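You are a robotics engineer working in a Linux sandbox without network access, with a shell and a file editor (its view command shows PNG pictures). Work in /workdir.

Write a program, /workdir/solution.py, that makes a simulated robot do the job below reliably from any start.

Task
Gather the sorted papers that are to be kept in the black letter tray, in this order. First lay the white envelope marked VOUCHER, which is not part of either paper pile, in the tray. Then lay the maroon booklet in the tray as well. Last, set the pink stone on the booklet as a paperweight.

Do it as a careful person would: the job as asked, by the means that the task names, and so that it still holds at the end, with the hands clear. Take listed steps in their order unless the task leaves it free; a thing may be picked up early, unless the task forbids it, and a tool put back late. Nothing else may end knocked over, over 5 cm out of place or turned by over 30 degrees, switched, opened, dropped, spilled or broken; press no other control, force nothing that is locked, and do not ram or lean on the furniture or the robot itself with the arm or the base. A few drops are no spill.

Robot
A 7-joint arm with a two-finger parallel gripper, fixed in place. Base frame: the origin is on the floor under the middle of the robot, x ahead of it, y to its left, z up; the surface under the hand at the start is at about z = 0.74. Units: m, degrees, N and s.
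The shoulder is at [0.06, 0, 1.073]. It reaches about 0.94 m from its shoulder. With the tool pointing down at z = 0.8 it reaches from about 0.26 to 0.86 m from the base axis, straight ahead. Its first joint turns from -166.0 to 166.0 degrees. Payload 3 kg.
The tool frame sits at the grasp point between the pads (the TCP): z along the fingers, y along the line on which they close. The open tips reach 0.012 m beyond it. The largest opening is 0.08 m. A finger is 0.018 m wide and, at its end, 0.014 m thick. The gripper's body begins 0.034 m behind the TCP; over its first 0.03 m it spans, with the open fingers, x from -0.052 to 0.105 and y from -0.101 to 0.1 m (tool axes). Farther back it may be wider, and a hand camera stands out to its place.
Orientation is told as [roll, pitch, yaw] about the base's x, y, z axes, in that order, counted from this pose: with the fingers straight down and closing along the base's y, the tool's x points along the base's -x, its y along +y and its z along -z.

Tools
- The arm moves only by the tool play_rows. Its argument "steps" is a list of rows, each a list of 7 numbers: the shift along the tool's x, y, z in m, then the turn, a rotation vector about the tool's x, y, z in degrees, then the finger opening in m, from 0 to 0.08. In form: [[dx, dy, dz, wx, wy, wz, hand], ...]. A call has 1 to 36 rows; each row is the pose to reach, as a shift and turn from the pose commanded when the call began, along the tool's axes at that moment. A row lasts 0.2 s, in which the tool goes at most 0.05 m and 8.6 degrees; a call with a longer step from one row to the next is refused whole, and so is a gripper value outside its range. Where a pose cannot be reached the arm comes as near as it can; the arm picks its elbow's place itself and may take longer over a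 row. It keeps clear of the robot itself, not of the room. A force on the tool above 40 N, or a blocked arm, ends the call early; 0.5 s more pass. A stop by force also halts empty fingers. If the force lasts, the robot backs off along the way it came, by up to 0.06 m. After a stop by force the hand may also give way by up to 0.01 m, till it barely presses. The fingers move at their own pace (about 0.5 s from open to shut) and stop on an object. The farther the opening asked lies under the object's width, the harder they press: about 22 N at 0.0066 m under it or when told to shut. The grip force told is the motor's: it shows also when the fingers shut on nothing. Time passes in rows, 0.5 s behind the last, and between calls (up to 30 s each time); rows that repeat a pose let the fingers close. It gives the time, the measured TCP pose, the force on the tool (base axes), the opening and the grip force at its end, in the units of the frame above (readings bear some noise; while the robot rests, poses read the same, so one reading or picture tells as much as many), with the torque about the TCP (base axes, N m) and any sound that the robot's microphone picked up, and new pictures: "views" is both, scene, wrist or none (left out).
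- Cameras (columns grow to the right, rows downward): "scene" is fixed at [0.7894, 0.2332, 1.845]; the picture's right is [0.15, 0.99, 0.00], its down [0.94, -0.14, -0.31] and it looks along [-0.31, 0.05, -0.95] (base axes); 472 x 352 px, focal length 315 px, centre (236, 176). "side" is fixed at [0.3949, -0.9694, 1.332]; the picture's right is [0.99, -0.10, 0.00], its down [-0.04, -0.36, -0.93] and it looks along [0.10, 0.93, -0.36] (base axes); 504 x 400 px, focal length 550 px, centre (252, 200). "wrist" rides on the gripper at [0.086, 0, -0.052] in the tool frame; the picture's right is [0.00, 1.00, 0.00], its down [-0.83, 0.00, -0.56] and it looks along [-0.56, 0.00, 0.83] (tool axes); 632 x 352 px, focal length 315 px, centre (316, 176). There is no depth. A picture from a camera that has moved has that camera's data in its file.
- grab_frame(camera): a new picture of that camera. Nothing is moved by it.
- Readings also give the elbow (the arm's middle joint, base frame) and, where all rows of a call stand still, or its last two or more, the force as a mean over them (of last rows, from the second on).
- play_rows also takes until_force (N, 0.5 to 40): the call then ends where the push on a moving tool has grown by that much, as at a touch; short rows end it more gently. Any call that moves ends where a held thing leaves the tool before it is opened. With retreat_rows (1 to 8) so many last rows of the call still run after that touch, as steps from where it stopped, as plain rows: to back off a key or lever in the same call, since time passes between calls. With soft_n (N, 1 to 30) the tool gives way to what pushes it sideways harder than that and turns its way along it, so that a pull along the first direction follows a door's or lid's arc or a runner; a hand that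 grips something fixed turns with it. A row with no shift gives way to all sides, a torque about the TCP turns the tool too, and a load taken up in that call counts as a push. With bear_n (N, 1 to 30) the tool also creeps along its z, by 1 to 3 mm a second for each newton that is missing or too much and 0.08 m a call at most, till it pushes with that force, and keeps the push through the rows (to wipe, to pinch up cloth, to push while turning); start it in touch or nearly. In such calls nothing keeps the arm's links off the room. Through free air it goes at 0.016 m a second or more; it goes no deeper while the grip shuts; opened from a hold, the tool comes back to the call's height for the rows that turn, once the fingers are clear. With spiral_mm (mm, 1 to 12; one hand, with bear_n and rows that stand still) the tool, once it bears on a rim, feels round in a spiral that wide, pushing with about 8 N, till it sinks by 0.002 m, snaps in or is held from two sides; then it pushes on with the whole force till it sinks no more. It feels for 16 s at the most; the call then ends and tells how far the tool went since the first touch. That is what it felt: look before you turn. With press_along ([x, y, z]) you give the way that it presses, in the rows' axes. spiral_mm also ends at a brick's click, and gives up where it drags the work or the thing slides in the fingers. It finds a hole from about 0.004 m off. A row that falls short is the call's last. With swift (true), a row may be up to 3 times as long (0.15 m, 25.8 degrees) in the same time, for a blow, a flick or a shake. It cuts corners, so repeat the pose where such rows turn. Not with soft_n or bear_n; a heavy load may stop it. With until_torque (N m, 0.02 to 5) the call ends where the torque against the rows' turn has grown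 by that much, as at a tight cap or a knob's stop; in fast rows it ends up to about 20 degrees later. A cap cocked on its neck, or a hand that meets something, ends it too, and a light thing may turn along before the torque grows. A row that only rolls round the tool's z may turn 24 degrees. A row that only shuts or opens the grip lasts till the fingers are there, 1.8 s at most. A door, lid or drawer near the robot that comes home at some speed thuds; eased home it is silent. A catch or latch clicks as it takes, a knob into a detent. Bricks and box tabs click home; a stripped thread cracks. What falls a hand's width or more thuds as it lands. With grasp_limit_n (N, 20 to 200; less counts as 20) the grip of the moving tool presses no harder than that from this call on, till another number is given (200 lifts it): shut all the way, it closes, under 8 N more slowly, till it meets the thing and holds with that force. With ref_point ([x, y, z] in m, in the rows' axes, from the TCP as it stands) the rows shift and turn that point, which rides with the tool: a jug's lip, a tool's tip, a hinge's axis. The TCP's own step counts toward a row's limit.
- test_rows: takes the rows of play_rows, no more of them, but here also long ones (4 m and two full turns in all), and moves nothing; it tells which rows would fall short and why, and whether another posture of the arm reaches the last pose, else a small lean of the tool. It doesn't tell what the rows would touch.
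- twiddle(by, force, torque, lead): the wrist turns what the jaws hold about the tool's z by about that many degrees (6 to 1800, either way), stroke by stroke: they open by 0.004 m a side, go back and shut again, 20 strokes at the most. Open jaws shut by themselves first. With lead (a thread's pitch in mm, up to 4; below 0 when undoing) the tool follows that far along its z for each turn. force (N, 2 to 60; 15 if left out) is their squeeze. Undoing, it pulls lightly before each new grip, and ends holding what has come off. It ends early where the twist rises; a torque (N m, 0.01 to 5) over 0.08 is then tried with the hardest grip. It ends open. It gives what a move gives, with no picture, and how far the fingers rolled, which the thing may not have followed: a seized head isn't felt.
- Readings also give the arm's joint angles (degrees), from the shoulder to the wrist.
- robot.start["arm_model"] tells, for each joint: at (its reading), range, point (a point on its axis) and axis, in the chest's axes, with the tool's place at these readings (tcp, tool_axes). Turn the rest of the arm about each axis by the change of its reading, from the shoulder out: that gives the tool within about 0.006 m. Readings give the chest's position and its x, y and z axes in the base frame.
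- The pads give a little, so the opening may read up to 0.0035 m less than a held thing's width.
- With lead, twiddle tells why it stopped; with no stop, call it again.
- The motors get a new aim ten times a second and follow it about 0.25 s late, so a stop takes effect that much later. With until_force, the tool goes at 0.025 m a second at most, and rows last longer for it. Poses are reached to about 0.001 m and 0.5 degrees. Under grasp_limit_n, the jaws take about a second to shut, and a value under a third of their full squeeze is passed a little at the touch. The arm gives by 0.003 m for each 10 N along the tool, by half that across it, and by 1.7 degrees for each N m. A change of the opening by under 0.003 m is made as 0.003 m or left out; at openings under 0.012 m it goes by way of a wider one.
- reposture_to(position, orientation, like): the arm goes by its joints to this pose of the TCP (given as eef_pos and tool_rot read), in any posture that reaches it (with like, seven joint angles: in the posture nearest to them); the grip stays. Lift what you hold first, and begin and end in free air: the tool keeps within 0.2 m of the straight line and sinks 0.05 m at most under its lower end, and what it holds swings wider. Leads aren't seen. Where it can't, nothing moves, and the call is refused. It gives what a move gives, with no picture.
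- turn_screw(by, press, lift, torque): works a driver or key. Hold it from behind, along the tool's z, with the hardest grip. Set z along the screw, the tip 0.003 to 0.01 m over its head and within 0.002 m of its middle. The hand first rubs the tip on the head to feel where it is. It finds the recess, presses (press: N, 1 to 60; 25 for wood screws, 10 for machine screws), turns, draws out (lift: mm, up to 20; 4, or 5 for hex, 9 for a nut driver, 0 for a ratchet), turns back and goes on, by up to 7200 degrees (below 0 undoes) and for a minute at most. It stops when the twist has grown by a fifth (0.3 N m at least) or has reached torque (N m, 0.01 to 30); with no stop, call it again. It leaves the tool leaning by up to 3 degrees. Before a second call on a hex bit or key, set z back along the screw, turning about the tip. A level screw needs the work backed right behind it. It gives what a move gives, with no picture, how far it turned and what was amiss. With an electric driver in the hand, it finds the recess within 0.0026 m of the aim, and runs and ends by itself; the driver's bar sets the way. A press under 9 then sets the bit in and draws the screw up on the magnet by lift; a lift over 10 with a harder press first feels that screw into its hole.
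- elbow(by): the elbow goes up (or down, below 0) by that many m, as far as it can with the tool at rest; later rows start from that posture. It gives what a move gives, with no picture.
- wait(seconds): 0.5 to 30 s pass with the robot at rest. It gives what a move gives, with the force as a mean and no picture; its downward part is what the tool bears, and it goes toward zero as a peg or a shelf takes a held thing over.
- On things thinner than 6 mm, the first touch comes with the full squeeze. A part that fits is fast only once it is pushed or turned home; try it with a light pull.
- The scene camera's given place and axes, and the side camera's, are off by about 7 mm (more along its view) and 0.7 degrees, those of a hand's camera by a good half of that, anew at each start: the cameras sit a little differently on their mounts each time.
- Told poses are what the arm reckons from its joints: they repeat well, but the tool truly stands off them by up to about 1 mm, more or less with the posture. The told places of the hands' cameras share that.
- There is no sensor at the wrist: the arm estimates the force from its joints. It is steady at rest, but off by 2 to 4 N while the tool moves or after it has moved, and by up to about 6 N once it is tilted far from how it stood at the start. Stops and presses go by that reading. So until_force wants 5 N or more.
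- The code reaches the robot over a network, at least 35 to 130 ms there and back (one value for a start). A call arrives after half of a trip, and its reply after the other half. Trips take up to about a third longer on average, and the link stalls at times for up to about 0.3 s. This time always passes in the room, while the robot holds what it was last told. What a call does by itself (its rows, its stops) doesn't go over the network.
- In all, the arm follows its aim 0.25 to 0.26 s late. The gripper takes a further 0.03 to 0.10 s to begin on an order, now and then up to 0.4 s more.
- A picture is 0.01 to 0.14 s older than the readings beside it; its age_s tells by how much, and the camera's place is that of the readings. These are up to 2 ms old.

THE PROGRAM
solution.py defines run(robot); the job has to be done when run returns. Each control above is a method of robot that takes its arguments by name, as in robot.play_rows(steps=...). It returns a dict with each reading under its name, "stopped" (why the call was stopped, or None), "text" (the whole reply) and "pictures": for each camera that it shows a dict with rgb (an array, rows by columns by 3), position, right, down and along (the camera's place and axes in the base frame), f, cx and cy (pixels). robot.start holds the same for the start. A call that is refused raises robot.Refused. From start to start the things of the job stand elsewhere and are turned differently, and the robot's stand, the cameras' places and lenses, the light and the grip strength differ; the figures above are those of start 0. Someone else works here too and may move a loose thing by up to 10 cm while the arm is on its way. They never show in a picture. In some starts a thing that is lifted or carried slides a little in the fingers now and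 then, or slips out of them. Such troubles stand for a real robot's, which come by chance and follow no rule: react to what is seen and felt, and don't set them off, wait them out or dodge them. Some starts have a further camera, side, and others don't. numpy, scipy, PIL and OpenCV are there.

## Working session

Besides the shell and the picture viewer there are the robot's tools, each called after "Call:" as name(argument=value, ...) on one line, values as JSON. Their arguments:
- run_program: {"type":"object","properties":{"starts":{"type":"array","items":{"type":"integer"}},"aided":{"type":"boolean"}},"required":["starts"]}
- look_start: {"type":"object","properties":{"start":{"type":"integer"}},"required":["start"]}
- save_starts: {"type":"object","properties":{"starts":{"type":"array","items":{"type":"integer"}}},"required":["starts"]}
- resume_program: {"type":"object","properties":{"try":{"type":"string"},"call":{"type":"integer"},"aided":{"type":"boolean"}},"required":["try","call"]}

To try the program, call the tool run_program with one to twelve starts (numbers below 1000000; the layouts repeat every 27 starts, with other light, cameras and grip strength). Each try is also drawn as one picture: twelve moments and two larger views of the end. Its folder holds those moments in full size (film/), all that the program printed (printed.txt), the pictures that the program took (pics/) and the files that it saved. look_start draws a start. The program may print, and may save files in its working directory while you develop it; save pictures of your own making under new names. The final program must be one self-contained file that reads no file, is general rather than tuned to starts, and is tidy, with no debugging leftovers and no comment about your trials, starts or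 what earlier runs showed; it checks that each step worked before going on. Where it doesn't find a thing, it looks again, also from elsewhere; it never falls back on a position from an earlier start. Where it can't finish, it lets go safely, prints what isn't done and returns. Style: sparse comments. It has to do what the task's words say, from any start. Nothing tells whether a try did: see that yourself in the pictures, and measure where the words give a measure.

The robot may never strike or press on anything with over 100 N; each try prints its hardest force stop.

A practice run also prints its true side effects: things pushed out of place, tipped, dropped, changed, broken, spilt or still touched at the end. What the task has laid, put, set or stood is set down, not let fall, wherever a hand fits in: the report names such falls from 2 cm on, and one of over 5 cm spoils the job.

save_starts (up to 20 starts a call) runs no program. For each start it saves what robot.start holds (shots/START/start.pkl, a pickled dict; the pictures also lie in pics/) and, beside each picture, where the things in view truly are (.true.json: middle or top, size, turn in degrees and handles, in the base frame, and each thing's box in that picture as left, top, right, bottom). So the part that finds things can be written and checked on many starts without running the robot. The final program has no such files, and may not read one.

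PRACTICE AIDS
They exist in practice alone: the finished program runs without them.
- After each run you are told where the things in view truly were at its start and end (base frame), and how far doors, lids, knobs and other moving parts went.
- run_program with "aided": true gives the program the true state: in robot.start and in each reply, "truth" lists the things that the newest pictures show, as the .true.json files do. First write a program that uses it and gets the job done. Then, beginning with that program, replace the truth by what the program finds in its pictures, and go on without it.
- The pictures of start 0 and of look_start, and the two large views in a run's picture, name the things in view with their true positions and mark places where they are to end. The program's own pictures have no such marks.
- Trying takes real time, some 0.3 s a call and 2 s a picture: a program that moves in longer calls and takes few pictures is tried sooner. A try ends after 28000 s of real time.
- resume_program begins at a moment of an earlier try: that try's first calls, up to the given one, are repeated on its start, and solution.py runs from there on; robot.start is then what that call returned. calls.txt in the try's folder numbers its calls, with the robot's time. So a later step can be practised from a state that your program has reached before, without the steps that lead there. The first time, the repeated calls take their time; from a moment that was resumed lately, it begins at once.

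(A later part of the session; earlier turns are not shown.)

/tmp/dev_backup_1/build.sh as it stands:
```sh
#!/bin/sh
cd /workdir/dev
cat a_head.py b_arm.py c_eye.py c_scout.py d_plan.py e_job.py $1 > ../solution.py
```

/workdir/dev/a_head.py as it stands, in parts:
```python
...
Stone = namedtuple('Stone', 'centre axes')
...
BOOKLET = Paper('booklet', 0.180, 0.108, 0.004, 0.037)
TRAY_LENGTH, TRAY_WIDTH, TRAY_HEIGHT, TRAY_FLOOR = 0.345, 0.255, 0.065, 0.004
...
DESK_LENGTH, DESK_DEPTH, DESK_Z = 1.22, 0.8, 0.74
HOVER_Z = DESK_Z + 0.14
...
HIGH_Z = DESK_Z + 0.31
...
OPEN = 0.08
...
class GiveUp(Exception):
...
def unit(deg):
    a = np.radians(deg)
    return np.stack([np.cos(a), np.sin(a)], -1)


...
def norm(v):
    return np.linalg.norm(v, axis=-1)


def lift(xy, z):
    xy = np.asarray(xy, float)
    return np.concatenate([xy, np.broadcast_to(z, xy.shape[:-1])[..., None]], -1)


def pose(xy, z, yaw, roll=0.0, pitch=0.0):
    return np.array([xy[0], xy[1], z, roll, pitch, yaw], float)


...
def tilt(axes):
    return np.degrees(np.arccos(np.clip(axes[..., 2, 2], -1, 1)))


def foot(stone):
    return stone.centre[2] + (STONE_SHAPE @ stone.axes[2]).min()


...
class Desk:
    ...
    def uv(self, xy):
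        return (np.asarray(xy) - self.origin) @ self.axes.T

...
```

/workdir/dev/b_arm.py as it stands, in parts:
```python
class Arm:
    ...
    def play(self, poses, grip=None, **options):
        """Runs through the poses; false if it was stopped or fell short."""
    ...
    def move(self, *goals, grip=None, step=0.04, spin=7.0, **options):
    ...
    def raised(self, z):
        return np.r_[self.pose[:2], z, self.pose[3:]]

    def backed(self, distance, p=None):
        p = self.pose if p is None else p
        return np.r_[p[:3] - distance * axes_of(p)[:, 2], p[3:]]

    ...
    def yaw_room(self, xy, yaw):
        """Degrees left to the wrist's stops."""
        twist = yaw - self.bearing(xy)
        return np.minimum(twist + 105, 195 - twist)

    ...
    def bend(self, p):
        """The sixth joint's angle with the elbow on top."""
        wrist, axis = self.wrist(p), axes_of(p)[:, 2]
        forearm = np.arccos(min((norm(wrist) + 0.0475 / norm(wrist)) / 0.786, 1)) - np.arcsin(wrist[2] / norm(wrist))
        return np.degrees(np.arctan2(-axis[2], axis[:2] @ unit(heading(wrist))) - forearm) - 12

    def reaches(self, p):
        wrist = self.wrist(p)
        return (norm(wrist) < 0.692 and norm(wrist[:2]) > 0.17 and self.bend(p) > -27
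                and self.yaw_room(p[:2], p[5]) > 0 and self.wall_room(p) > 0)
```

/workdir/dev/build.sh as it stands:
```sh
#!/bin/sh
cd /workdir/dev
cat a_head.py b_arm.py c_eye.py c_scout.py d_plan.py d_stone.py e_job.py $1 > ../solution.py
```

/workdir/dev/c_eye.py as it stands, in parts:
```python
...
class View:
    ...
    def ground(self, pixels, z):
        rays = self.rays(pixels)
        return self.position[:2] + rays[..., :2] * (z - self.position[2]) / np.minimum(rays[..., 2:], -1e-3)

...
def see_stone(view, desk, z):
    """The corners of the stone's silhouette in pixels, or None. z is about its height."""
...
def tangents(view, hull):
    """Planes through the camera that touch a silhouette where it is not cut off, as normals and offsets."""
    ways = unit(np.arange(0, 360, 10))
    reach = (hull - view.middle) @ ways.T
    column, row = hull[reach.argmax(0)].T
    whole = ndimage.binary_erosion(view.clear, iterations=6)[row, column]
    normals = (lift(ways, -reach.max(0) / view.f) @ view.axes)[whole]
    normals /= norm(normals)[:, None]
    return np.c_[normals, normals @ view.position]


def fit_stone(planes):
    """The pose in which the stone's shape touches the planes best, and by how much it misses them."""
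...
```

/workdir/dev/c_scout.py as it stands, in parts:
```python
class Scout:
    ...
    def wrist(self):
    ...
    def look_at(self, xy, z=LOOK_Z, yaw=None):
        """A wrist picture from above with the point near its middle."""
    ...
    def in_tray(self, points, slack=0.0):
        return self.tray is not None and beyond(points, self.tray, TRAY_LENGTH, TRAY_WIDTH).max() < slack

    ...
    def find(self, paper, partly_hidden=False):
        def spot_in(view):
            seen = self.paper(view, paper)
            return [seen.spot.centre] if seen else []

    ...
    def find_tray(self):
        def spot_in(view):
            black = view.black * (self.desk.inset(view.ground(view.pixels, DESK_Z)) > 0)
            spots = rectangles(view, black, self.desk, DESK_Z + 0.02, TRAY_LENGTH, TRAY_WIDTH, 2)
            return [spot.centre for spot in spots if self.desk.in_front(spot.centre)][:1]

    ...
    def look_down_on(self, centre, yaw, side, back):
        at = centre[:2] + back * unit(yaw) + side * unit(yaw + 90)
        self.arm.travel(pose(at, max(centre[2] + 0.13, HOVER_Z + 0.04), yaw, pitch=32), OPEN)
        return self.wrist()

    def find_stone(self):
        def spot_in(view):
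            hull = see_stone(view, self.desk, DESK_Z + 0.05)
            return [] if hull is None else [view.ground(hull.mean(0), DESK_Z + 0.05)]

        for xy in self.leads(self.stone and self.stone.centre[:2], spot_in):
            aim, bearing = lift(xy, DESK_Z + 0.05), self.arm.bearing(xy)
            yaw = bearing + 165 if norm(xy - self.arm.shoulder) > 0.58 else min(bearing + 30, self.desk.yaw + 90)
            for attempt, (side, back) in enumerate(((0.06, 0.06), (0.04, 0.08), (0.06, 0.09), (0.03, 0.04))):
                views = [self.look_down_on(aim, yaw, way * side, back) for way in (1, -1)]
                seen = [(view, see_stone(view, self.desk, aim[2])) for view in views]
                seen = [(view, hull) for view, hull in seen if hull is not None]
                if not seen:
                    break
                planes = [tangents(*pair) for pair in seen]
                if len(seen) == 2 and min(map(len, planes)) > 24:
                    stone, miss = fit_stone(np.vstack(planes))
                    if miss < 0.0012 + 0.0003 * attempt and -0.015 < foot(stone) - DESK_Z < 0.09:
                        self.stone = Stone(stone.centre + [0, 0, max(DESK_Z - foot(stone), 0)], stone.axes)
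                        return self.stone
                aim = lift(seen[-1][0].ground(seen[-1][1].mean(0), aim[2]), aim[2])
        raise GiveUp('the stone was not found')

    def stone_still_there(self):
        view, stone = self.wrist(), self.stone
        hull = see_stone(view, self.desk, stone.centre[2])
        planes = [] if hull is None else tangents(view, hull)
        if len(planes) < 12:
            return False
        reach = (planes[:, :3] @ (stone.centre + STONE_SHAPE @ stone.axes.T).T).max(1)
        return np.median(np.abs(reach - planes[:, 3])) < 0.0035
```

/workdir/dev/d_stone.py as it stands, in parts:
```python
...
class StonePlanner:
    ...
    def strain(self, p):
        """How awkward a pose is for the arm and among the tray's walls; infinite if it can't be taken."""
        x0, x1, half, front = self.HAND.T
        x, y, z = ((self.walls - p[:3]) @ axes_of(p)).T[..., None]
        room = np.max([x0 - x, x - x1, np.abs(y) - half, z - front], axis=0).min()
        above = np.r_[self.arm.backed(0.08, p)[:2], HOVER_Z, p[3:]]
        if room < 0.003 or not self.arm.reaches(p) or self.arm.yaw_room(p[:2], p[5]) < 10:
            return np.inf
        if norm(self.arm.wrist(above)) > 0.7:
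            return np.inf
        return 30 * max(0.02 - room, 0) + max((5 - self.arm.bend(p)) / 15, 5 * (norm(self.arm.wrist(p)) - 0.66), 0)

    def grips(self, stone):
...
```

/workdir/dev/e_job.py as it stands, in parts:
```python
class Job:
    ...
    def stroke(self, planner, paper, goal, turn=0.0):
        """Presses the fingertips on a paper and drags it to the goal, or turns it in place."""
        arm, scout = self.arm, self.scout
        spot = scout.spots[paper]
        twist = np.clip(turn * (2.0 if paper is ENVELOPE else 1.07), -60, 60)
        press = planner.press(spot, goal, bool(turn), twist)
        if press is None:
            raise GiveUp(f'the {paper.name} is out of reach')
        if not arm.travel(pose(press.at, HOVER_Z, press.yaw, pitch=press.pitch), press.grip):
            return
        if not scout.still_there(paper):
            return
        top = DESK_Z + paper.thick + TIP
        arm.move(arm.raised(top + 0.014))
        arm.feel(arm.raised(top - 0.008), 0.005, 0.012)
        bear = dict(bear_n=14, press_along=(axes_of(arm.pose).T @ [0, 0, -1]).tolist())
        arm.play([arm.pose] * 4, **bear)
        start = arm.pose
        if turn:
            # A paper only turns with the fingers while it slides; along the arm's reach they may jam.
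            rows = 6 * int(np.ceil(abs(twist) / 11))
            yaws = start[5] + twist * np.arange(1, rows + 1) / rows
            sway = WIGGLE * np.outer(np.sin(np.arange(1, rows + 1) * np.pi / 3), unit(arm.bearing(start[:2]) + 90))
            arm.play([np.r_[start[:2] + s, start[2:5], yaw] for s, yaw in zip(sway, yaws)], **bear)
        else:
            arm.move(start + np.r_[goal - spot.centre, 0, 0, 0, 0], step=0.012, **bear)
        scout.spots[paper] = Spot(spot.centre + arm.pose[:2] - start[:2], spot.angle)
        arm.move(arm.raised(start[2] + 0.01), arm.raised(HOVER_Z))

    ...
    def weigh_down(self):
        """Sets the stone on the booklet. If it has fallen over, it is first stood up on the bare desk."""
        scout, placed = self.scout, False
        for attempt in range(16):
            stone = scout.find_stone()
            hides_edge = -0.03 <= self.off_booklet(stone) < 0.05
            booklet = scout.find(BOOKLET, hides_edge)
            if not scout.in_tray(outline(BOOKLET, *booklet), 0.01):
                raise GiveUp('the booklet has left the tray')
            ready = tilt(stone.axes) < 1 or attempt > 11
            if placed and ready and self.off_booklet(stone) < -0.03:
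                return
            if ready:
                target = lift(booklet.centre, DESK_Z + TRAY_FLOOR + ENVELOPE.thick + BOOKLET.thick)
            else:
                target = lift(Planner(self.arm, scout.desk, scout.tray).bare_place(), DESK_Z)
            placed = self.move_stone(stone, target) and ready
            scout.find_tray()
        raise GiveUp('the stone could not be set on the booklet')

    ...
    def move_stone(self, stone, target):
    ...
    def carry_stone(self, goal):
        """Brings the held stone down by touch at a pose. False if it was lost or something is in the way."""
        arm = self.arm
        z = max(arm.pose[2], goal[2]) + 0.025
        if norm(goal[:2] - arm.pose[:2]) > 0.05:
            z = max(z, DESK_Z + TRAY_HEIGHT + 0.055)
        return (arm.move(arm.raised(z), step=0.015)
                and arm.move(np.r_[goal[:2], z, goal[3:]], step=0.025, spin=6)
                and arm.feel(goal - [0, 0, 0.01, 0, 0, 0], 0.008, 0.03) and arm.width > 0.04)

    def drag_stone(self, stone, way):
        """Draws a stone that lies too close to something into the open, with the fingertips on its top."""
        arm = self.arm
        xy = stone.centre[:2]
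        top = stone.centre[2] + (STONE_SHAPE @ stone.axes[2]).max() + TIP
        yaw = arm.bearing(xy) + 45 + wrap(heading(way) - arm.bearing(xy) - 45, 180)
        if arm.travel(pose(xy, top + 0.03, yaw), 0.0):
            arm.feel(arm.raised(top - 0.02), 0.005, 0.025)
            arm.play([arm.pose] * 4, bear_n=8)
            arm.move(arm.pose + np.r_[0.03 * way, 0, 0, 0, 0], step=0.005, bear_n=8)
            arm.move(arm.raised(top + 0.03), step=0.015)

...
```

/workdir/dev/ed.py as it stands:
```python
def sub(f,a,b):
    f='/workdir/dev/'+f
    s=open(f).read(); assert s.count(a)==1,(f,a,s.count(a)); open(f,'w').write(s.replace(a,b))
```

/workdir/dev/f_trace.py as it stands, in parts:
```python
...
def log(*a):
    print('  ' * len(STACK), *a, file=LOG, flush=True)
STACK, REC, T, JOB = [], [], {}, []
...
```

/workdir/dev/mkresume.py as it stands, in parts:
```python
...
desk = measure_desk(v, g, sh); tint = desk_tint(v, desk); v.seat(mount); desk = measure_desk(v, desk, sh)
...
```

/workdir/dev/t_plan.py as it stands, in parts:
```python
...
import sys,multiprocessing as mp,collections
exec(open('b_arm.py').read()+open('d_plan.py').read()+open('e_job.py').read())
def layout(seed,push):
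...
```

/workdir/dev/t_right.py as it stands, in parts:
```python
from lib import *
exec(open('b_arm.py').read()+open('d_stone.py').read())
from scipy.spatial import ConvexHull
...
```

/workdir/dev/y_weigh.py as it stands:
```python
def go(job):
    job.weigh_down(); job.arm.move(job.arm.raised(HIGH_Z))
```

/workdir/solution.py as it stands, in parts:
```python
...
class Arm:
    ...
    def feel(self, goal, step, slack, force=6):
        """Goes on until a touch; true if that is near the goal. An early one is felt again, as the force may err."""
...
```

```bash
cd /workdir/dev; python3 - <<'E'
from ed import sub
sub('d_stone.py', """        above = np.r_[self.arm.backed(0.08, p)[:2], HOVER_Z, p[3:]]
        if room < 0.003 or not self.arm.reaches(p) or self.arm.yaw_room(p[:2], p[5]) < 10:
            return np.inf
        if norm(self.arm.wrist(above)) > 0.7:
            return np.inf
        return 30 * max(0.02 - room, 0) + max((5 - self.arm.bend(p)) / 15, 5 * (norm(self.arm.wrist(p)) - 0.66), 0)
""", """        arm = self.arm
        above = np.r_[arm.backed(0.08, p)[:2], HOVER_Z, p[3:]]
        if room < 0.003 or not arm.reaches(p) or arm.yaw_room(p[:2], p[5]) < 10 or norm(arm.wrist(above)) > 0.7:
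            return np.inf
        return 30 * max(0.02 - room, 0) + max((5 - arm.bend(p)) / 15, 5 * (norm(arm.wrist(p)) - 0.66), 0)
""")
sub('c_scout.py', """                views = [self.look_down_on(aim, yaw, way * side, back) for way in (1, -1)]
                seen = [(view, see_stone(view, self.desk, aim[2])) for view in views]
                seen = [(view, hull) for view, hull in seen if hull is not None]
                if not seen:
                    break
                planes = [tangents(*pair) for pair in seen]
                if len(seen) == 2 and min(map(len, planes)) > 24:
                    stone, miss = fit_stone(np.vstack(planes))
                    if miss < 0.0012 + 0.0003 * attempt and -0.015 < foot(stone) - DESK_Z < 0.09:
                        self.stone = Stone(stone.centre + [0, 0, max(DESK_Z - foot(stone), 0)], stone.axes)
                        return self.stone
                aim = lift(seen[-1][0].ground(seen[-1][1].mean(0), aim[2]), aim[2])
        raise GiveUp('the stone was not found')
""", """                views = [self.look_down_on(aim, yaw, way * side, back) for way in (1, -1)]
                tolerance = 0.0012 + 0.0003 * attempt
                stone = self.stone_in(views, aim[2], tolerance)
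                if stone and tilt(stone.axes) > 1:
                    # Seen from above, several ways up look alike.
                    stone = self.stone_in(views + [self.look_at(stone.centre[:2])], aim[2], tolerance) or stone
                if stone:
                    self.stone = stone
                    return stone
                glimpses = spot_in(views[1]) or spot_in(views[0])
                if not glimpses:
                    break
                aim[:2] = glimpses[0]
        raise GiveUp('the stone was not found')

    def stone_in(self, views, z, tolerance):
        \"\"\"The stone's pose from its silhouettes in all the views; None if they don't bear one out.\"\"\"
        planes = [tangents(view, see_stone(view, self.desk, z)) for view in views]
        if min(map(len, planes)) <= 24:
            return None
        stone, miss = fit_stone(np.vstack(planes))
        if miss > tolerance or not -0.015 < foot(stone) - DESK_Z < 0.09:
            return None
        return Stone(stone.centre + [0, 0, max(DESK_Z - foot(stone), 0)], stone.axes)
""")
sub('c_scout.py', """        hull = see_stone(view, self.desk, stone.centre[2])
        planes = [] if hull is None else tangents(view, hull)
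""", """        planes = tangents(view, see_stone(view, self.desk, stone.centre[2]))
""")
sub('c_eye.py', """    ways = unit(np.arange(0, 360, 10))
""", """    if hull is None:
        return []
    ways = unit(np.arange(0, 360, 10))
""")
sub('e_job.py', "for attempt in range(16):", "for attempt in range(40):")
sub('e_job.py', "attempt > 11", "attempt > 34")
E
cat > y_drop.py <<'E'
def go(job):
    arm, scout = job.arm, job.scout
    first = scout.find_stone().centre[:2]
    carry = Job.carry_stone
    for f in FRACTIONS:
        end = scout.find(BOOKLET, True).centre
        at = first + f * (end - first)
        def dropping(self, goal):
            z = DESK_Z + TRAY_HEIGHT + 0.055
            if arm.move(arm.raised(z), step=0.015):
                arm.move(np.r_[at, z, goal[3:]], step=0.025, spin=6)
                arm.play([arm.pose] * 3, grip=OPEN); arm.play([arm.pose] * 3, grip=0.0)
                done.append(1)
            return False
        done = []
        Job.carry_stone = dropping
        for _ in range(4):
            if not done: job.move_stone(scout.find_stone(), lift(at, DESK_Z + 0.04))
        Job.carry_stone = carry
        log('==== DROPPED', f, scout.desk.uv(at)); n = robot_calls = arm.robot.n
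        scout.find_tray()
        job.weigh_down()
        t = T['rose quartz stone']
        print(f, 'calls', arm.robot.n - n, 'tilt', t['tilt'], t['centre'])
    arm.move(arm.raised(HIGH_Z))
E
python3 mkresume.py 057_start159 y_weigh.py
```

```text
(no output)
```

Call:
resume_program(try="057_start159", call=147, aided=true)

```text
start 159: the program ran to its end; ended at 557 s after 168 calls; force stops 0; side effects: none; picture: runs/065_start159/film.png
truly, at the start (base frame, m): voucher envelope middle [0.697, -0.109, 0.741], turned -64.0 degrees; letter tray top [0.393, 0.328, 0.744], turned -58.0 degrees; maroon booklet middle [0.766, 0.063, 0.742], turned -131.0 degrees; rose quartz stone middle [0.383, 0.746, 0.803], turned -40.0 degrees
truly, at the end (base frame, m): voucher envelope middle [0.36, 0.303, 0.745], turned 122.0 degrees; letter tray top [0.395, 0.326, 0.744], turned -59.0 degrees; maroon booklet middle [0.354, 0.301, 0.747], turned 32.0 degrees; rose quartz stone middle [0.352, 0.302, 0.778], turned -150.0 degrees; letter tray middle [0.395, 0.326, 0.772], turned -59.0 degrees
truly, parts that move: button of the front black pen slides from 0 (shut) to 6 (open) mm: -0 at the start, -0 to -0 on the way, -0 at the end; button of the rear black pen slides from 0 (shut) to 6 (open) mm: -0 at the start, -0 to -0 on the way, -0 at the end; button of the side black pen slides from 0 (shut) to 6 (open) mm: -0 at the start, -0 to -0 on the way, -0 at the end; button of the blue pen slides from 0 (shut) to 6 (open) mm: -0 at the start, -0 to -0 on the way, -0 at the end
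```

```bash
cd /workdir; grep -B2 -A1 "STOP.*40 N" runs/058_start16[456]/log.txt | cut -d/ -f3- | cut -c1-80 | grep -v '^--' | head -40; sed -n 117,125p runs/058_start164/calls.txt; for r in 063_start167 063_start184 063_start165 063_start173; do grep -B1 -m1 find_stone runs/$r/log.txt | cut -c1-80; done
```

```text
log.txt- find booklet -> [0.377 0.087] -31  pics 1 #119
log.txt- stroke  booklet [0.377 0.087] 31.367
log.txt:   STOP #123 stopped in row 5: the force on the tool passed its limit at
log.txt- find booklet -> [0.378 0.082] -2  pics 1 #128
log.txt- stroke  booklet [0.498 0.025]
log.txt:   STOP #132 stopped in row 5: the force on the tool passed its limit at
log.txt- find booklet -> [0.498 0.028] -2  pics 1 #137
log.txt- find envelope -> [0.507 0.065] 0  pics 1 #66
log.txt- stroke  envelope [0.496 0.023]
log.txt:   STOP #72 stopped in row 2: the force on the tool passed its limit at 
log.txt- find_tray -> [-0.096  0.136] 79  pics 1 #76
log.txt- find booklet -> [0.193 0.075] -29  pics 1 #131
log.txt- stroke  booklet [0.193 0.075] 29.359
log.txt:   STOP #137 stopped in row 2: the force on the tool passed its limit at
log.txt- find booklet -> [0.194 0.076] -29  pics 1 #141
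log.txt- stroke  booklet [0.194 0.076] 29.341
log.txt:   STOP #147 stopped in row 2: the force on the tool passed its limit at
log.txt- find booklet -> [0.194 0.077] -29  pics 1 #150
log.txt- stroke  booklet [0.194 0.077] 29.206
log.txt:   STOP #154 stopped in row 5: the force on the tool passed its limit at
log.txt:   STOP #156 stopped in row 13: the force on the tool passed its limit a
log.txt- find booklet -> [0.192 0.062] -13  pics 1 #159
log.txt- find booklet -> [0.303 0.07 ] 28  pics 1 #89
log.txt- stroke  booklet [0.303 0.07 ] -27.565
log.txt:   STOP #95 stopped in row 2: the force on the tool passed its limit at 
log.txt- find booklet -> [0.303 0.071] 27  pics 1 #99
log.txt- find booklet -> [0.301 0.07 ] 2  pics 1 #108
log.txt- stroke  booklet [0.497 0.025]
log.txt:   STOP #112 stopped in row 5: the force on the tool passed its limit at
log.txt- find booklet -> [0.497 0.026] 2  pics 1 #117
117 204.7 s play_rows
118 206.0 s play_rows
119 206.1 s grab_frame
120 207.8 s play_rows
121 207.9 s grab_frame
122 209.1 s play_rows
123 210.6 s play_rows
124 212.1 s play_rows
125 217.4 s play_rows
 find booklet -> [-0.054  0.147] 8  pics 1 #158
 find_stone -> [-0.354  0.456] foot 0.775 tilt 0  pics 3 #165
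 find booklet -> [-0.034  0.154] 22  pics 1 #171
 find_stone -> [-0.308  0.459] foot 0.774 tilt 0  pics 3 #178
 find booklet -> [-0.11   0.085] -12  pics 1 #160
 find_stone -> [-0.41   0.458] foot 0.775 tilt 0  pics 3 #167
 find booklet -> [-0.076  0.169] 20  pics 1 #173
 find_stone -> [-0.353  0.456] foot 0.774 tilt 0  pics 3 #180
```

```bash
cd /workdir/dev; python3 - <<'E'
from ed import sub
sub('e_job.py', """        arm.move(arm.raised(top + 0.014))
        arm.feel(arm.raised(top - 0.008), 0.005, 0.012)
""", """        arm.move(arm.raised(top + 0.014))
        arm.feel(arm.raised(top - 0.004), 0.0025, 0.008)
""")
sub('e_job.py', "arm.feel(arm.raised(top - 0.02), 0.005, 0.025)", "arm.feel(arm.raised(top - 0.02), 0.0025, 0.025)")
E
python3 mkresume.py 063_start167 y_drop.py; echo "FRACTIONS=(0.25,0.45,0.6,0.75,0.9)" >> ../solution.py
```

```text
(no output)
```

Call:
resume_program(try="063_start167", call=157, aided=true)

```text
start 167: the program ran to its end; ended at 946 s after 437 calls; force stops 0; side effects: rose quartz was dropped, not set down; rose quartz stone was let fall 8 cm into its place; picture: runs/066_start167/film.png
truly, at the start (base frame, m): voucher envelope middle [0.669, -0.139, 0.741], turned 53.0 degrees; letter tray top [0.334, 0.355, 0.744], turned 142.0 degrees; maroon booklet middle [0.556, 0.021, 0.742], turned -139.0 degrees; rose quartz stone middle [0.312, 0.746, 0.803], turned -40.0 degrees; letter tray middle [0.334, 0.355, 0.773], turned 142.0 degrees
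truly, at the end (base frame, m): voucher envelope middle [0.314, 0.311, 0.745], turned -41.0 degrees; letter tray top [0.343, 0.321, 0.744], turned 137.0 degrees; maroon booklet middle [0.323, 0.282, 0.747], turned 44.0 degrees; rose quartz stone middle [0.32, 0.282, 0.778], turned -131.0 degrees; letter tray middle [0.343, 0.321, 0.772], turned 137.0 degrees
truly, parts that move: top pages of the notebook turns from 0 (shut) to 178 (open) degrees: -0 at the start, -0 to -0 on the way, -0 at the end; near louvred closet door turns from 0 (shut) to 75 (open) degrees: 0 at the start, 0 to 0 on the way, 0 at the end
0.25 calls 83 tilt 0 [0.311, 0.305, 0.778]
0.45 calls 30 tilt 0 [0.312, 0.304, 0.778]
0.6 calls 99 tilt 0 [0.314, 0.306, 0.778]
0.75 calls 80 tilt 0 [0.322, 0.282, 0.778]
0.9 calls 29 tilt 0 [0.32, 0.282, 0.778]
```

```bash
cd /workdir; grep -v -E "find_tray|find booklet|carry_stone|move_stone" runs/066_start167/log.txt | awk '/DROPPED 0.6/{p=1} p' | cut -c1-150 | head -90
```

```text
 ==== DROPPED 0.6 [-0.167  0.267]
 find_stone -> [-0.198  0.303] foot 0.740 tilt 83 err [ 1.9 -0.1  1.2] 4 pics 3 #200
   plan None None
     feel True [ 1.  1. 20.] calls 1 [-1.3, 0.6, 0.8] True
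     ~ stone [-0.012  0.007  0.001] -99 z 0.772 tilt 103 #208
   drag_stone [-0.198  0.303] foot 0.740 tilt 83 -> None  #209
 find_stone -> [-0.212  0.298] foot 0.740 tilt 108 err [ 0.2 -0.6  1.8] 5 pics 3 #220
   plan [  0.301   0.54    0.778 -20.     20.     39.677] [  0.621   0.051   0.779  25.    -10.     39.677]
   feel True [ 0. -0.  1.] calls 1 [1.1, 1.0, 2.5] True
     ~ stone [ 0.    -0.001  0.08 ] 0 z 0.852 tilt 103 #230
     ~ stone [ 0.319 -0.483  0.004] 68 z 0.856 tilt 62 #231
     ~ stone [ 0.     0.001 -0.075] 1 z 0.781 tilt 62 #232
     feel True [-0.  1. 18.] calls 1 [-0.6, -1.0, -0.8] True
   ~ stone [-0.008  0.002 -0.003] -10 z 0.778 tilt 74 #233
 find_stone -> [0.349 0.182] foot 0.740 tilt 78 err [-0.2 -1.   1.9] 4 pics 6 #246
   plan [  0.613   0.06    0.782 -25.    -20.     -8.179] [ 0.626  0.05   0.774 15.    40.    -8.179]
   feel True [-0.  0. -0.] calls 1 [-1.1, 0.1, 1.5] False
     ~ stone [0.    0.001 0.025] 0 z 0.803 tilt 74 #255
     ~ stone [ 0.012 -0.007  0.003] 14 z 0.806 tilt 4 #256
     ~ stone [ 0.001 -0.001 -0.037] 0 z 0.769 tilt 0 #257
     feel True [ 1. -1.  7.] calls 1 [1.8, -0.1, -0.4] True
 find_stone -> [0.358 0.186] foot 0.742 tilt 0 err [ 0.7 -0.2  2. ] 0 pics 2 #268
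   plan [  0.623   0.053   0.766   0.      0.    168.345] [  0.311   0.307   0.774   0.      0.    148.345]
   feel True [-0. -1.  0.] calls 1 [-1.7, -1.1, 1.7] False
     ~ stone [0.    0.    0.094] 0 z 0.862 tilt 0 #277
     ~ stone [-0.312  0.254  0.   ] -20 z 0.862 tilt 0 #278
     ~ stone [ 0.001  0.    -0.084] 0 z 0.778 tilt 0 #279
     feel True [ 1.  0. 12.] calls 1 [-0.7, 1.0, -1.2] True
 find_stone -> [-0.042  0.144] foot 0.751 tilt 0 err [0.4 0.1 0.7] 0 pics 2 #288
 find_stone -> [-0.042  0.144] foot 0.750 tilt 0 err [0.4 0.  0.2] 0 pics 2 #296
   plan [  0.312   0.308   0.774   0.      0.    150.72 ] [  0.312   0.418   0.804   0.      0.    140.72 ]
   feel True [0. 0. 0.] calls 1 [-0.5, 1.0, 2.6] False
   ~ stone [ 0.    -0.001  0.085] 0 z 0.863 tilt 0 #303
   ~ stone [-0.001  0.11  -0.001] -10 z 0.862 tilt 0 #304
   ~ booklet [ 0.012 -0.027  0.   ] -4 z 0.747 tilt 0 #305
   ~ stone [ 0.05  -0.1   -0.085] -42 z 0.777 tilt 128 #305
 ==== DROPPED 0.75 [-0.12   0.221]
 find_stone -> [-0.012  0.183] foot 0.750 tilt 126 err [ 0.5 -0.5  0.9] -2 pics 3 #316
   plan [  0.359   0.315   0.784  20.     25.    107.232] [  0.619   0.053   0.776 -20.     35.     87.232]
   feel True [ 0. -1.  0.] calls 1 [0.4, -0.3, 0.3] False
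   ~ stone [0.001 0.    0.   ] 1 z 0.777 tilt 127 #325
     ~ stone [0.    0.    0.075] 0 z 0.852 tilt 127 #326
     ~ stone [ 0.263 -0.261  0.005] 53 z 0.857 tilt 92 #327
     ~ stone [ 0.    -0.001 -0.083] -2 z 0.774 tilt 93 #328
     feel True [-0. -1. 11.] calls 1 [-4.1, 1.3, 2.4] True
   ~ stone [-0.007 -0.001 -0.002] 74 z 0.772 tilt 85 #329
 find_stone -> [0.355 0.18 ] foot 0.740 tilt 83 err [ 0.8 -1.   0.7] -2 pics 3 #339
   plan [  0.619   0.049   0.778 -25.     15.    -86.831] [  0.621   0.048   0.782  25.    -20.     13.169]
   feel True [-0.  0.  0.] calls 1 [0.9, -0.6, 3.9] False
     ~ stone [-0.001  0.     0.028] -1 z 0.8 tilt 85 #351
     ~ stone [0.    0.002 0.004] 99 z 0.804 tilt 37 #352
     ~ stone [-0.001  0.     0.   ] 19 z 0.804 tilt 28 #353
     ~ stone [-0.001  0.001 -0.023] 0 z 0.781 tilt 28 #354
     feel True [-0.  0. 12.] calls 1 [-0.5, 1.5, -2.5] True
   ~ stone [-0.003 -0.006 -0.003] 4 z 0.778 tilt 22 #355
   ~ stone [-0.001  0.001 -0.01 ] 5 z 0.768 tilt 0 #356
 find_stone -> [0.356 0.181] foot 0.740 tilt 0 err [1.1 0.1 0. ] 0 pics 2 #366
   plan [  0.618   0.05    0.765  -5.      0.    -11.79 ] [  0.324   0.279   0.775  -5.      0.    -41.79 ]
   feel True [ 0.  0. -0.] calls 1 [-0.2, -0.9, 1.0] False
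     ~ stone [0.    0.    0.096] 0 z 0.864 tilt 0 #375
     ~ stone [-0.293  0.23   0.   ] -30 z 0.864 tilt 0 #376
     ~ stone [ 0.001  0.    -0.086] 0 z 0.778 tilt 0 #377
     feel True [0. 0. 9.] calls 1 [-0.7, 1.4, -1.3] True
 find_stone -> [-0.013  0.134] foot 0.748 tilt 0 err [ 1.3 -0.1 -1.6] 0 pics 2 #386
 find_stone -> [-0.013  0.134] foot 0.749 tilt 0 err [ 1.3  0.  -1.3] 0 pics 2 #394
   plan [  0.325   0.28    0.773   0.      0.    -42.448] [  0.323   0.327   0.804   0.      0.    -42.448]
   feel True [0. 1. 1.] calls 1 [-1.0, 0.6, 4.1] False
   ~ stone [0.    0.    0.087] 0 z 0.865 tilt 0 #402
   ~ stone [-0.003  0.048 -0.002] 0 z 0.863 tilt 0 #403
   ~ stone [ 0.     0.    -0.085] 0 z 0.778 tilt 0 #404
 ==== DROPPED 0.9 [-0.049  0.166]
 find_stone -> [-0.049  0.166] foot 0.749 tilt 0 err [ 2.1 -0.1 -1. ] 0 pics 2 #413
   plan [  0.323   0.328   0.775   0.     10.    139.263] [  0.324   0.279   0.776   0.     10.    139.263]
   feel True [ 0. -0. -0.] calls 1 [-1.2, -0.8, 2.2] False
     ~ stone [-0.001  0.     0.027] 0 z 0.805 tilt 0 #423
     ~ stone [ 0.002 -0.047 -0.001] 0 z 0.804 tilt 0 #424
     ~ stone [ 0.    -0.001 -0.026] 0 z 0.778 tilt 0 #425
     feel True [ 1. -0.  9.] calls 1 [-0.7, 0.3, -2.1] True
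 find_stone -> [-0.014  0.133] foot 0.748 tilt 0 err [ 1.8 -0.2 -2.2] 0 pics 2 #434
```

```bash
cd /workdir/dev; python3 - <<'E'
from ed import sub
sub('e_job.py', "        if norm(goal[:2] - arm.pose[:2]) > 0.05:\n", "        if norm(goal[:2] - arm.pose[:2]) > 0.05 or self.scout.in_tray(goal[:2]):\n")
E
wc -l ../runs/066_start167/calls.txt; sed -n '560,566p' ../runs/066_start167/calls.txt; python3 mkresume.py 063_start167 y_weigh.py
```

```text
594 ../runs/066_start167/calls.txt
560 901.2 s play_rows
561 903.5 s play_rows
562 905.1 s play_rows
563 906.6 s play_rows
564 908.2 s play_rows
565 911.8 s play_rows
566 911.9 s grab_frame
```

Call:
resume_program(try="066_start167", call=565)

```text
start 167: the program ran to its end; ended at 966 s after 41 calls; force stops 0; side effects: rose quartz was dropped, not set down; rose quartz stone was let fall 8 cm into its place; picture: runs/067_start167/film.png
truly, at the start (base frame, m): voucher envelope middle [0.669, -0.139, 0.741], turned 53.0 degrees; letter tray top [0.334, 0.355, 0.744], turned 142.0 degrees; maroon booklet middle [0.556, 0.021, 0.742], turned -139.0 degrees; rose quartz stone middle [0.312, 0.746, 0.803], turned -40.0 degrees; letter tray middle [0.334, 0.355, 0.773], turned 142.0 degrees
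truly, at the end (base frame, m): voucher envelope middle [0.313, 0.311, 0.745], turned -41.0 degrees; letter tray top [0.343, 0.321, 0.744], turned 137.0 degrees; maroon booklet middle [0.323, 0.282, 0.747], turned 44.0 degrees; rose quartz stone middle [0.32, 0.282, 0.778], turned -131.0 degrees; letter tray middle [0.343, 0.321, 0.772], turned 137.0 degrees
truly, parts that move: top pages of the notebook turns from 0 (shut) to 178 (open) degrees: -0 at the start, -0 to -0 on the way, -0 at the end; near louvred closet door turns from 0 (shut) to 75 (open) degrees: 0 at the start, 0 to 0 on the way, 0 at the end
```

```bash
cd /workdir/dev; python3 mkresume.py 063_start184 y_drop.py; echo "FRACTIONS=(0.1,0.2,0.32,0.45,0.55,0.8)" >> ../solution.py
```

```text
(no output)
```

Call:
resume_program(try="063_start184", call=170, aided=true)

```text
start 184: the program ran to its end; ended at 1141 s after 539 calls; force stops 1, the hardest at 40 N; side effects: none; picture: runs/068_start184/film.png
truly, at the start (base frame, m): voucher envelope middle [0.363, -0.401, 0.741], turned -24.0 degrees; letter tray top [0.444, 0.048, 0.744], turned -69.0 degrees; maroon booklet middle [0.495, -0.252, 0.742], turned 89.0 degrees; rose quartz stone middle [0.698, 0.307, 0.803], turned -85.0 degrees; button of the front black pen middle [0.702, -0.579, 0.867], slid to -0.0 (shut 0.0, open 0.006); black pen middle [0.719, -0.554, 0.803], turned 170.0 degrees; speckled pen cup middle [0.736, -0.559, 0.79], turned -90.0 degrees; letter tray middle [0.444, 0.048, 0.773], turned -69.0 degrees; stapled course notes middle [0.823, -0.28, 0.745], turned -88.0 degrees; bank notice envelope middle [0.841, -0.308, 0.76], turned 179.0 degrees; stapled loan statement middle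 [0.835, -0.266, 0.745], turned -92.0 degrees; small return envelope middle [0.797, -0.471, 0.74], turned 4.0 degrees
truly, at the end (base frame, m): voucher envelope middle [0.376, 0.014, 0.745], turned 105.0 degrees; letter tray top [0.44, 0.034, 0.744], turned -70.0 degrees; maroon booklet middle [0.36, 0.013, 0.747], turned -167.0 degrees; rose quartz stone middle [0.361, 0.015, 0.778], turned 123.0 degrees; letter tray middle [0.44, 0.034, 0.772], turned -70.0 degrees; note sheet middle [0.677, 0.113, 0.74], its own corners [[0.637, 0.194, 0.74], [0.587, 0.108, 0.74], [0.717, 0.033, 0.74], [0.767, 0.119, 0.74]], 100% lying open
truly, parts that move: button of the front black pen slides from 0 (shut) to 6 (open) mm: -0 at the start, -0 to -0 on the way, -0 at the end; top pages of the notebook turns from 0 (shut) to 178 (open) degrees: -0 at the start, -0 to -0 on the way, -0 at the end; near louvred closet door turns from 0 (shut) to 75 (open) degrees: 0 at the start, 0 to 0 on the way, 0 at the end
0.1 calls 29 tilt 0 [0.395, 0.031, 0.778]
0.2 calls 126 tilt 0 [0.393, 0.031, 0.778]
0.32 calls 86 tilt 0 [0.397, 0.028, 0.778]
0.45 calls 76 tilt 0 [0.399, 0.036, 0.778]
0.55 calls 57 tilt 0 [0.397, 0.023, 0.778]
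0.8 calls 28 tilt 0 [0.361, 0.015, 0.778]
```

```bash
cd /workdir/dev; python3 mkresume.py 063_start173 y_drop.py; echo "FRACTIONS=(0.12,0.3,0.4,0.5,0.62,0.7)" >> ../solution.py
```

```text
(no output)
```

Call:
resume_program(try="063_start173", call=172, aided=true)

```text
start 173: the program ran to its end; ended at 1682 s after 823 calls; force stops 0; side effects: none; picture: runs/069_start173/film.png
truly, at the start (base frame, m): voucher envelope middle [0.713, 0.004, 0.741], turned -124.0 degrees; letter tray top [0.358, 0.421, 0.744], turned 155.0 degrees; maroon booklet middle [0.654, 0.192, 0.742], turned -55.0 degrees; rose quartz stone middle [0.348, 0.782, 0.803], turned -40.0 degrees; letter tray middle [0.358, 0.421, 0.773], turned 155.0 degrees; navy box lid middle [0.254, 0.772, 0.759], turned -47.0 degrees; dried starfish middle [0.24, 0.797, 0.783], turned 3.0 degrees; navy keepsake box middle [0.254, 0.772, 0.755], turned -47.0 degrees; note sheet middle [0.454, 0.647, 0.74], its own corners [[0.366, 0.667, 0.74], [0.402, 0.574, 0.74], [0.542, 0.627, 0.74], [0.506, 0.721, 0.74]], 100% lying open
truly, at the end (base frame, m): voucher envelope middle [0.343, 0.385, 0.745], turned 155.0 degrees; letter tray top [0.355, 0.409, 0.744], turned 157.0 degrees; maroon booklet middle [0.339, 0.379, 0.747], turned 65.0 degrees; rose quartz stone middle [0.343, 0.38, 0.778], turned 79.0 degrees; letter tray middle [0.355, 0.409, 0.772], turned 157.0 degrees
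truly, parts that move: button of the front black pen slides from 0 (shut) to 6 (open) mm: -0 at the start, -0 to -0 on the way, -0 at the end; button of the rear black pen slides from 0 (shut) to 6 (open) mm: -0 at the start, -0 to -0 on the way, -0 at the end; button of the side black pen slides from 0 (shut) to 6 (open) mm: -0 at the start, -0 to -0 on the way, -0 at the end; button of the blue pen slides from 0 (shut) to 6 (open) mm: -0 at the start, -0 to -0 on the way, -0 at the end; top pages of the notebook turns from 0 (shut) to 178 (open) degrees: -0 at the start, -0 to -0 on the way, -0 at the end; near louvred closet door turns from 0 (shut) to 75 (open) degrees: 0 at the start, 0 to 0 on the way, 0 at the end
0.12 calls 35 tilt 0 [0.337, 0.382, 0.778]
0.3 calls 123 tilt 0 [0.338, 0.379, 0.778]
0.4 calls 186 tilt 0 [0.341, 0.383, 0.778]
0.5 calls 282 tilt 0 [0.342, 0.38, 0.778]
0.62 calls 31 tilt 0 [0.34, 0.38, 0.778]
0.7 calls 30 tilt 0 [0.343, 0.38, 0.778]
```

```bash
cd /workdir; grep -B4 "STOP.*40 N" runs/068_start184/log.txt | cut -c1-150; echo; grep -v -E "find_tray|find booklet|carry_stone|move_stone|^     ~|     feel" runs/069_start173/log.txt | awk '/DROPPED 0.4/{p=1} /DROPPED 0.62/{p=0} p' | cut -c1-135 | head -80
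```

```text
 ==== DROPPED 0.4 [-0.242  0.34 ]
 find_stone -> [-0.283  0.347] foot 0.740 tilt 72 err [ 2.1 -1.   0.1] 2 pics 3 #249
   plan [  0.328   0.653   0.777 -20.    -20.    225.155] [  0.622   0.118   0.783 -25.     35.     85.155]
   feel True [-0.  1.  0.] calls 1 [-2.2, -1.4, 0.6] False
   ~ stone [-0.001  0.002  0.   ] -2 z 0.774 tilt 73 #260
     STOP #261 stopped in row 3: the held thing left the tool; the commanded pose is now the measured one
 find_stone -> [-0.297  0.36 ] foot 0.740 tilt 113 err [ 1.9 -2.  -0.9] 2 pics 3 #274
   plan [  0.322   0.675   0.77   15.     10.    210.713] [  0.627   0.116   0.773 -20.      0.    190.713]
   feel False [-8.  5. 31.] calls 2 [-1.0, -0.7, 1.7] True
   drag_stone [-0.297  0.36 ] foot 0.740 tilt 113 -> None  #292
 find_stone -> [-0.284  0.354] foot 0.740 tilt 80 err [ 1.7 -1.   1.7] -5 pics 6 #308
   plan [  0.328   0.662   0.775 -20.      5.     47.958] [  0.642   0.1     0.78   25.    -20.     47.958]
   feel False [-7.  9. 30.] calls 2 [-1.1, 0.6, 1.5] True
   drag_stone [-0.284  0.354] foot 0.740 tilt 80 -> None  #327
 find_stone -> [-0.267  0.365] foot 0.740 tilt 77 err [ 2.  -2.6 -0.9] 5 pics 3 #339
   plan [  0.347   0.658   0.773  10.     -5.    205.397] [  0.641   0.101   0.779 -25.     25.     75.397]
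   feel True [1. 1. 1.] calls 1 [0.8, 0.8, 4.1] False
   ~ stone [ 0.    -0.003  0.   ] 1 z 0.775 tilt 73 #348
   ~ stone [ 0.005 -0.03  -0.01 ] 20 z 0.774 tilt 70 #353
 find_stone -> [0.356 0.169] foot 0.740 tilt 74 err [-0.  -1.6 -1.3] 4 pics 3 #373
   plan [  0.643   0.075   0.775  20.    -15.     68.335] [  0.64    0.103   0.778 -25.     20.     68.335]
   feel True [ 0.  1. -1.] calls 1 [-2.5, -3.0, 0.4] False
   ~ stone [-0.005 -0.004 -0.008] 6 z 0.768 tilt 0 #385
 find_stone -> [0.34  0.177] foot 0.740 tilt 0 err [ 0.2 -3.2  0. ] 0 pics 2 #400
   plan [ 0.638  0.092  0.764  0.     0.    64.019] [ 0.339  0.378  0.774  0.     0.    64.019]
   feel True [-0. -0. -0.] calls 1 [-0.6, -0.8, 1.2] False
 find_stone -> [-0.074  0.164] foot 0.749 tilt 0 err [ 0.2 -1.7 -0.6] 0 pics 2 #422
 find_stone -> [-0.074  0.164] foot 0.749 tilt 0 err [-0.  -1.5 -0.6] 0 pics 2 #431
   plan [ 0.339  0.379  0.773  0.     0.    63.541] [  0.345   0.579   0.804   0.      0.    133.541]
   feel True [-0. -0. -0.] calls 1 [-1.4, -0.5, 2.7] False
   ~ stone [ 0.    -0.001  0.087] 0 z 0.865 tilt 0 #438
   ~ stone [ 0.002  0.201 -0.001] 70 z 0.864 tilt 0 #439
   ~ stone [ 0.043 -0.081 -0.097] 8 z 0.767 tilt 135 #440
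   ~ stone [-0.001  0.     0.   ] 2 z 0.767 tilt 136 #441
 ==== DROPPED 0.5 [-0.213  0.309]
 find_stone -> [-0.13  0.28] foot 0.744 tilt 137 err [ 0.4 -1.7  0.5] 1 pics 5 #455
   plan [  0.382   0.499   0.776  -5.     10.    151.1  ] [  0.64    0.103   0.774 -20.     25.     81.1  ]
   feel True [0. 1. 3.] calls 1 [-1.5, -1.8, 0.9] True
   ~ stone [ 0.005 -0.008 -0.004] -4 z 0.763 tilt 136 #468
 find_stone -> [0.353 0.18 ] foot 0.740 tilt 165 err [-1.5 -2.   9.3] 29 pics 3 #487
   plan [  0.646   0.092   0.782 -25.     35.     72.249] [  0.643   0.097   0.786  25.    -20.     72.249]
   stone_still_there -> False  #492
 find_stone -> [0.352 0.181] foot 0.740 tilt 167 err [-0.8 -2.6  6.6] 31 pics 5 #506
   plan [  0.649   0.087   0.774 -20.     15.     81.294] [ 0.641  0.102  0.768 10.    40.    81.294]
   stone_still_there -> False  #511
 find_stone -> [0.353 0.18 ] foot 0.740 tilt 166 err [-0.6 -2.9  7. ] 30 pics 5 #525
   plan [  0.653   0.086   0.776 -20.     15.    -77.737] [  0.642   0.102   0.774  20.     -5.    -17.737]
   feel True [ 0.  0. -0.] calls 1 [-1.0, -1.2, -0.3] False
     STOP #535 stopped in row 2: the held thing left the tool; the commanded pose is now the measured one
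   ~ stone [-0.004 -0.004 -0.001] -5 z 0.763 tilt 136 #536
 find_stone -> [0.331 0.174] foot 0.740 tilt 166 err [-0.9 -2.8  7. ] 30 pics 5 #566
   plan [  0.63    0.097   0.774 -20.     15.     76.639] [ 0.641  0.102  0.767 10.    40.    76.639]
   stone_still_there -> False  #571
 find_stone -> [0.328 0.176] foot 0.740 tilt 129 err [-0.8 -1.9  2.6] -7 pics 3 #580
   plan [ 0.628  0.105  0.774 15.    40.    98.012] [  0.639   0.097   0.787 -25.    -20.    128.012]
   feel True [ 1. -0.  0.] calls 1 [-0.6, 2.2, -0.5] False
   ~ stone [-0.021  0.043 -0.019] 91 z 0.763 tilt 136 #592
 find_stone -> [0.288 0.202] foot 0.740 tilt 133 err [ 1.2 -2.3  0.6] -3 pics 3 #613
   plan [  0.623   0.15    0.772 -15.     40.     15.672] [  0.641   0.099   0.778  25.    -10.     15.672]
   feel True [ 0. -0. -1.] calls 1 [-1.1, 0.6, -0.1] False
   ~ stone [ 0.    -0.002  0.001] 1 z 0.764 tilt 135 #621
   ~ stone [0.    0.001 0.   ] -4 z 0.772 tilt 103 #625
 find_stone -> [0.333 0.183] foot 0.740 tilt 102 err [-0.1 -2.2  0.4] -1 pics 3 #644
   plan [  0.635   0.1     0.776  15.     40.    157.92 ] [  0.64    0.096   0.779 -25.    -20.    157.92 ]
   feel True [ 0. -0. -0.] calls 1 [-1.3, 1.3, 0.4] False
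   ~ stone [-0.034  0.023 -0.012] -32 z 0.771 tilt 79 #658
 find_stone -> [0.291 0.168] foot 0.740 tilt 83 err [-0.5 -2.8  2.6] 4 pics 3 #680
   plan [  0.597   0.119   0.776 -25.      0.    -10.316] [  0.642   0.097   0.774  20.     35.    -10.316]
   feel True [-1. -1. -0.] calls 1 [-1.3, -0.2, 0.3] False
   ~ stone [-0.001 -0.003  0.001] -3 z 0.772 tilt 78 #691
   ~ stone [ 0.002 -0.011 -0.009] -5 z 0.768 tilt 0 #695
 find_stone -> [0.345 0.179] foot 0.741 tilt 0 err [-0.2 -2.1  1. ] 0 pics 2 #703
   plan [ 0.644  0.091  0.767  0.    10.     6.791] [ 0.34   0.379  0.776  0.    10.     6.791]
   feel True [-1.  0. -0.] calls 1 [-0.6, -0.8, 1.5] False
 find_stone -> [-0.074  0.164] foot 0.751 tilt 0 err [ 0.4 -1.   1.3] 0 pics 2 #723
 find_stone -> [-0.074  0.164] foot 0.750 tilt 0 err [ 0.4 -0.9  0.3] 0 pics 2 #731
   plan [ 0.339  0.379  0.776  0.    10.     9.553] [ 0.344  0.532  0.806  0.    10.     9.553]
   feel True [ 0. -0. -1.] calls 1 [-1.4, -1.7, 1.6] False
   ~ stone [ 0.    -0.001  0.085] 0 z 0.863 tilt 0 #738
   ~ stone [ 0.005  0.153 -0.001] 0 z 0.862 tilt 0 #739
```

```bash
cd /workdir; head -20 dev/jumps.py; python3 dev/jumps.py 'runs/0[56][0378]_*' | head -20; for f in runs/0{49,50,57,58,63}_*/log.txt; do grep -m1 find_stone $f | sed 's/.*\[\(.*\)\].*tilt \([0-9]*\).*/\1 \2/' ; done | awk '{printf "%.3f/%s ", $2, $3}'
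```

```text
import sys,glob,re,numpy as np
for d in sorted(glob.glob(sys.argv[1]),key=lambda d:(d.split('_')[0],int(d.split('start')[-1]))):
    try: L=open(d+'/log.txt').read().split('\n')
    except: continue
    for i,l in enumerate(L):
        t=l.strip()
        if not t.startswith('~ '): continue
        nxt=next((x.strip() for x in L[i+1:] if x.strip() and not x.strip().startswith(('~','STOP','SOUND'))),'')
        prv=next((x for x in L[i-1::-1] if x.strip() and not x.strip().startswith(('~','STOP','SOUND'))),'').strip()
        name=t.split()[1]
        if prv.startswith('stroke') and name in prv and 'find' in nxt and name in nxt: 
            continue
        if nxt.startswith(('take','lay')) and name in nxt: continue
        if nxt.startswith(('set_stone','pick_stone','carry_stone','move_stone','feel','drag')) and name=='stone': continue
        print(d.split('/')[-1], t, '| prev', prv[:40], '| next', nxt[:50])
068_start184 ~ envelope [-0.006 -0.016  0.   ] -1 z 0.745 tilt 0 #459 | prev feel True [0. 0. 4.] calls 1 [-0.7, -0.4 | next drag_stone [-0.156  0.288] foot 0.740 tilt 21 -> N
068_start184 ~ booklet [-0.006 -0.015  0.   ] -1 z 0.747 tilt 0 #459 | prev feel True [0. 0. 4.] calls 1 [-0.7, -0.4 | next drag_stone [-0.156  0.288] foot 0.740 tilt 21 -> N
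068_start184 ~ tray [-0.006 -0.017  0.   ] -2 z 0.772 tilt 0 #459 | prev feel True [0. 0. 4.] calls 1 [-0.7, -0.4 | next drag_stone [-0.156  0.288] foot 0.740 tilt 21 -> N
068_start184 ~ envelope [-0.024 -0.007  0.   ] -5 z 0.745 tilt 0 #507 | prev feel True [ 0.  0. -0.] calls 1 [-0.6, - | next move_stone [-0.022  0.152] foot 0.750 tilt 0 -> Fa
068_start184 ~ booklet [-0.033 -0.007  0.   ] -7 z 0.747 tilt 0 #507 | prev feel True [ 0.  0. -0.] calls 1 [-0.6, - | next move_stone [-0.022  0.152] foot 0.750 tilt 0 -> Fa
0.460/0 0.454/0 0.458/0 0.459/0 0.458/0 0.457/0 0.460/0 0.458/0 0.456/0 0.458/0 0.459/0 0.456/0 0.460/0 0.459/0 0.460/0 0.459/0 0.463/0 0.457/0 0.457/0 0.460/0 0.457/0 0.460/0 0.457/0 0.456/0 0.461/0 0.463/0 0.457/0 0.454/0 0.459/0 0.460/0 0.460/0 0.458/0 0.458/0 0.455/0 0.459/0 0.457/0 0.455/0 0.461/0 0.460/0 0.456/0 0.460/0 0.459/0 0.460/0 0.458/0 0.456/0 0.456/0 0.458/0 0.459/0 0.458/0 0.459/0 0.462/0 
```

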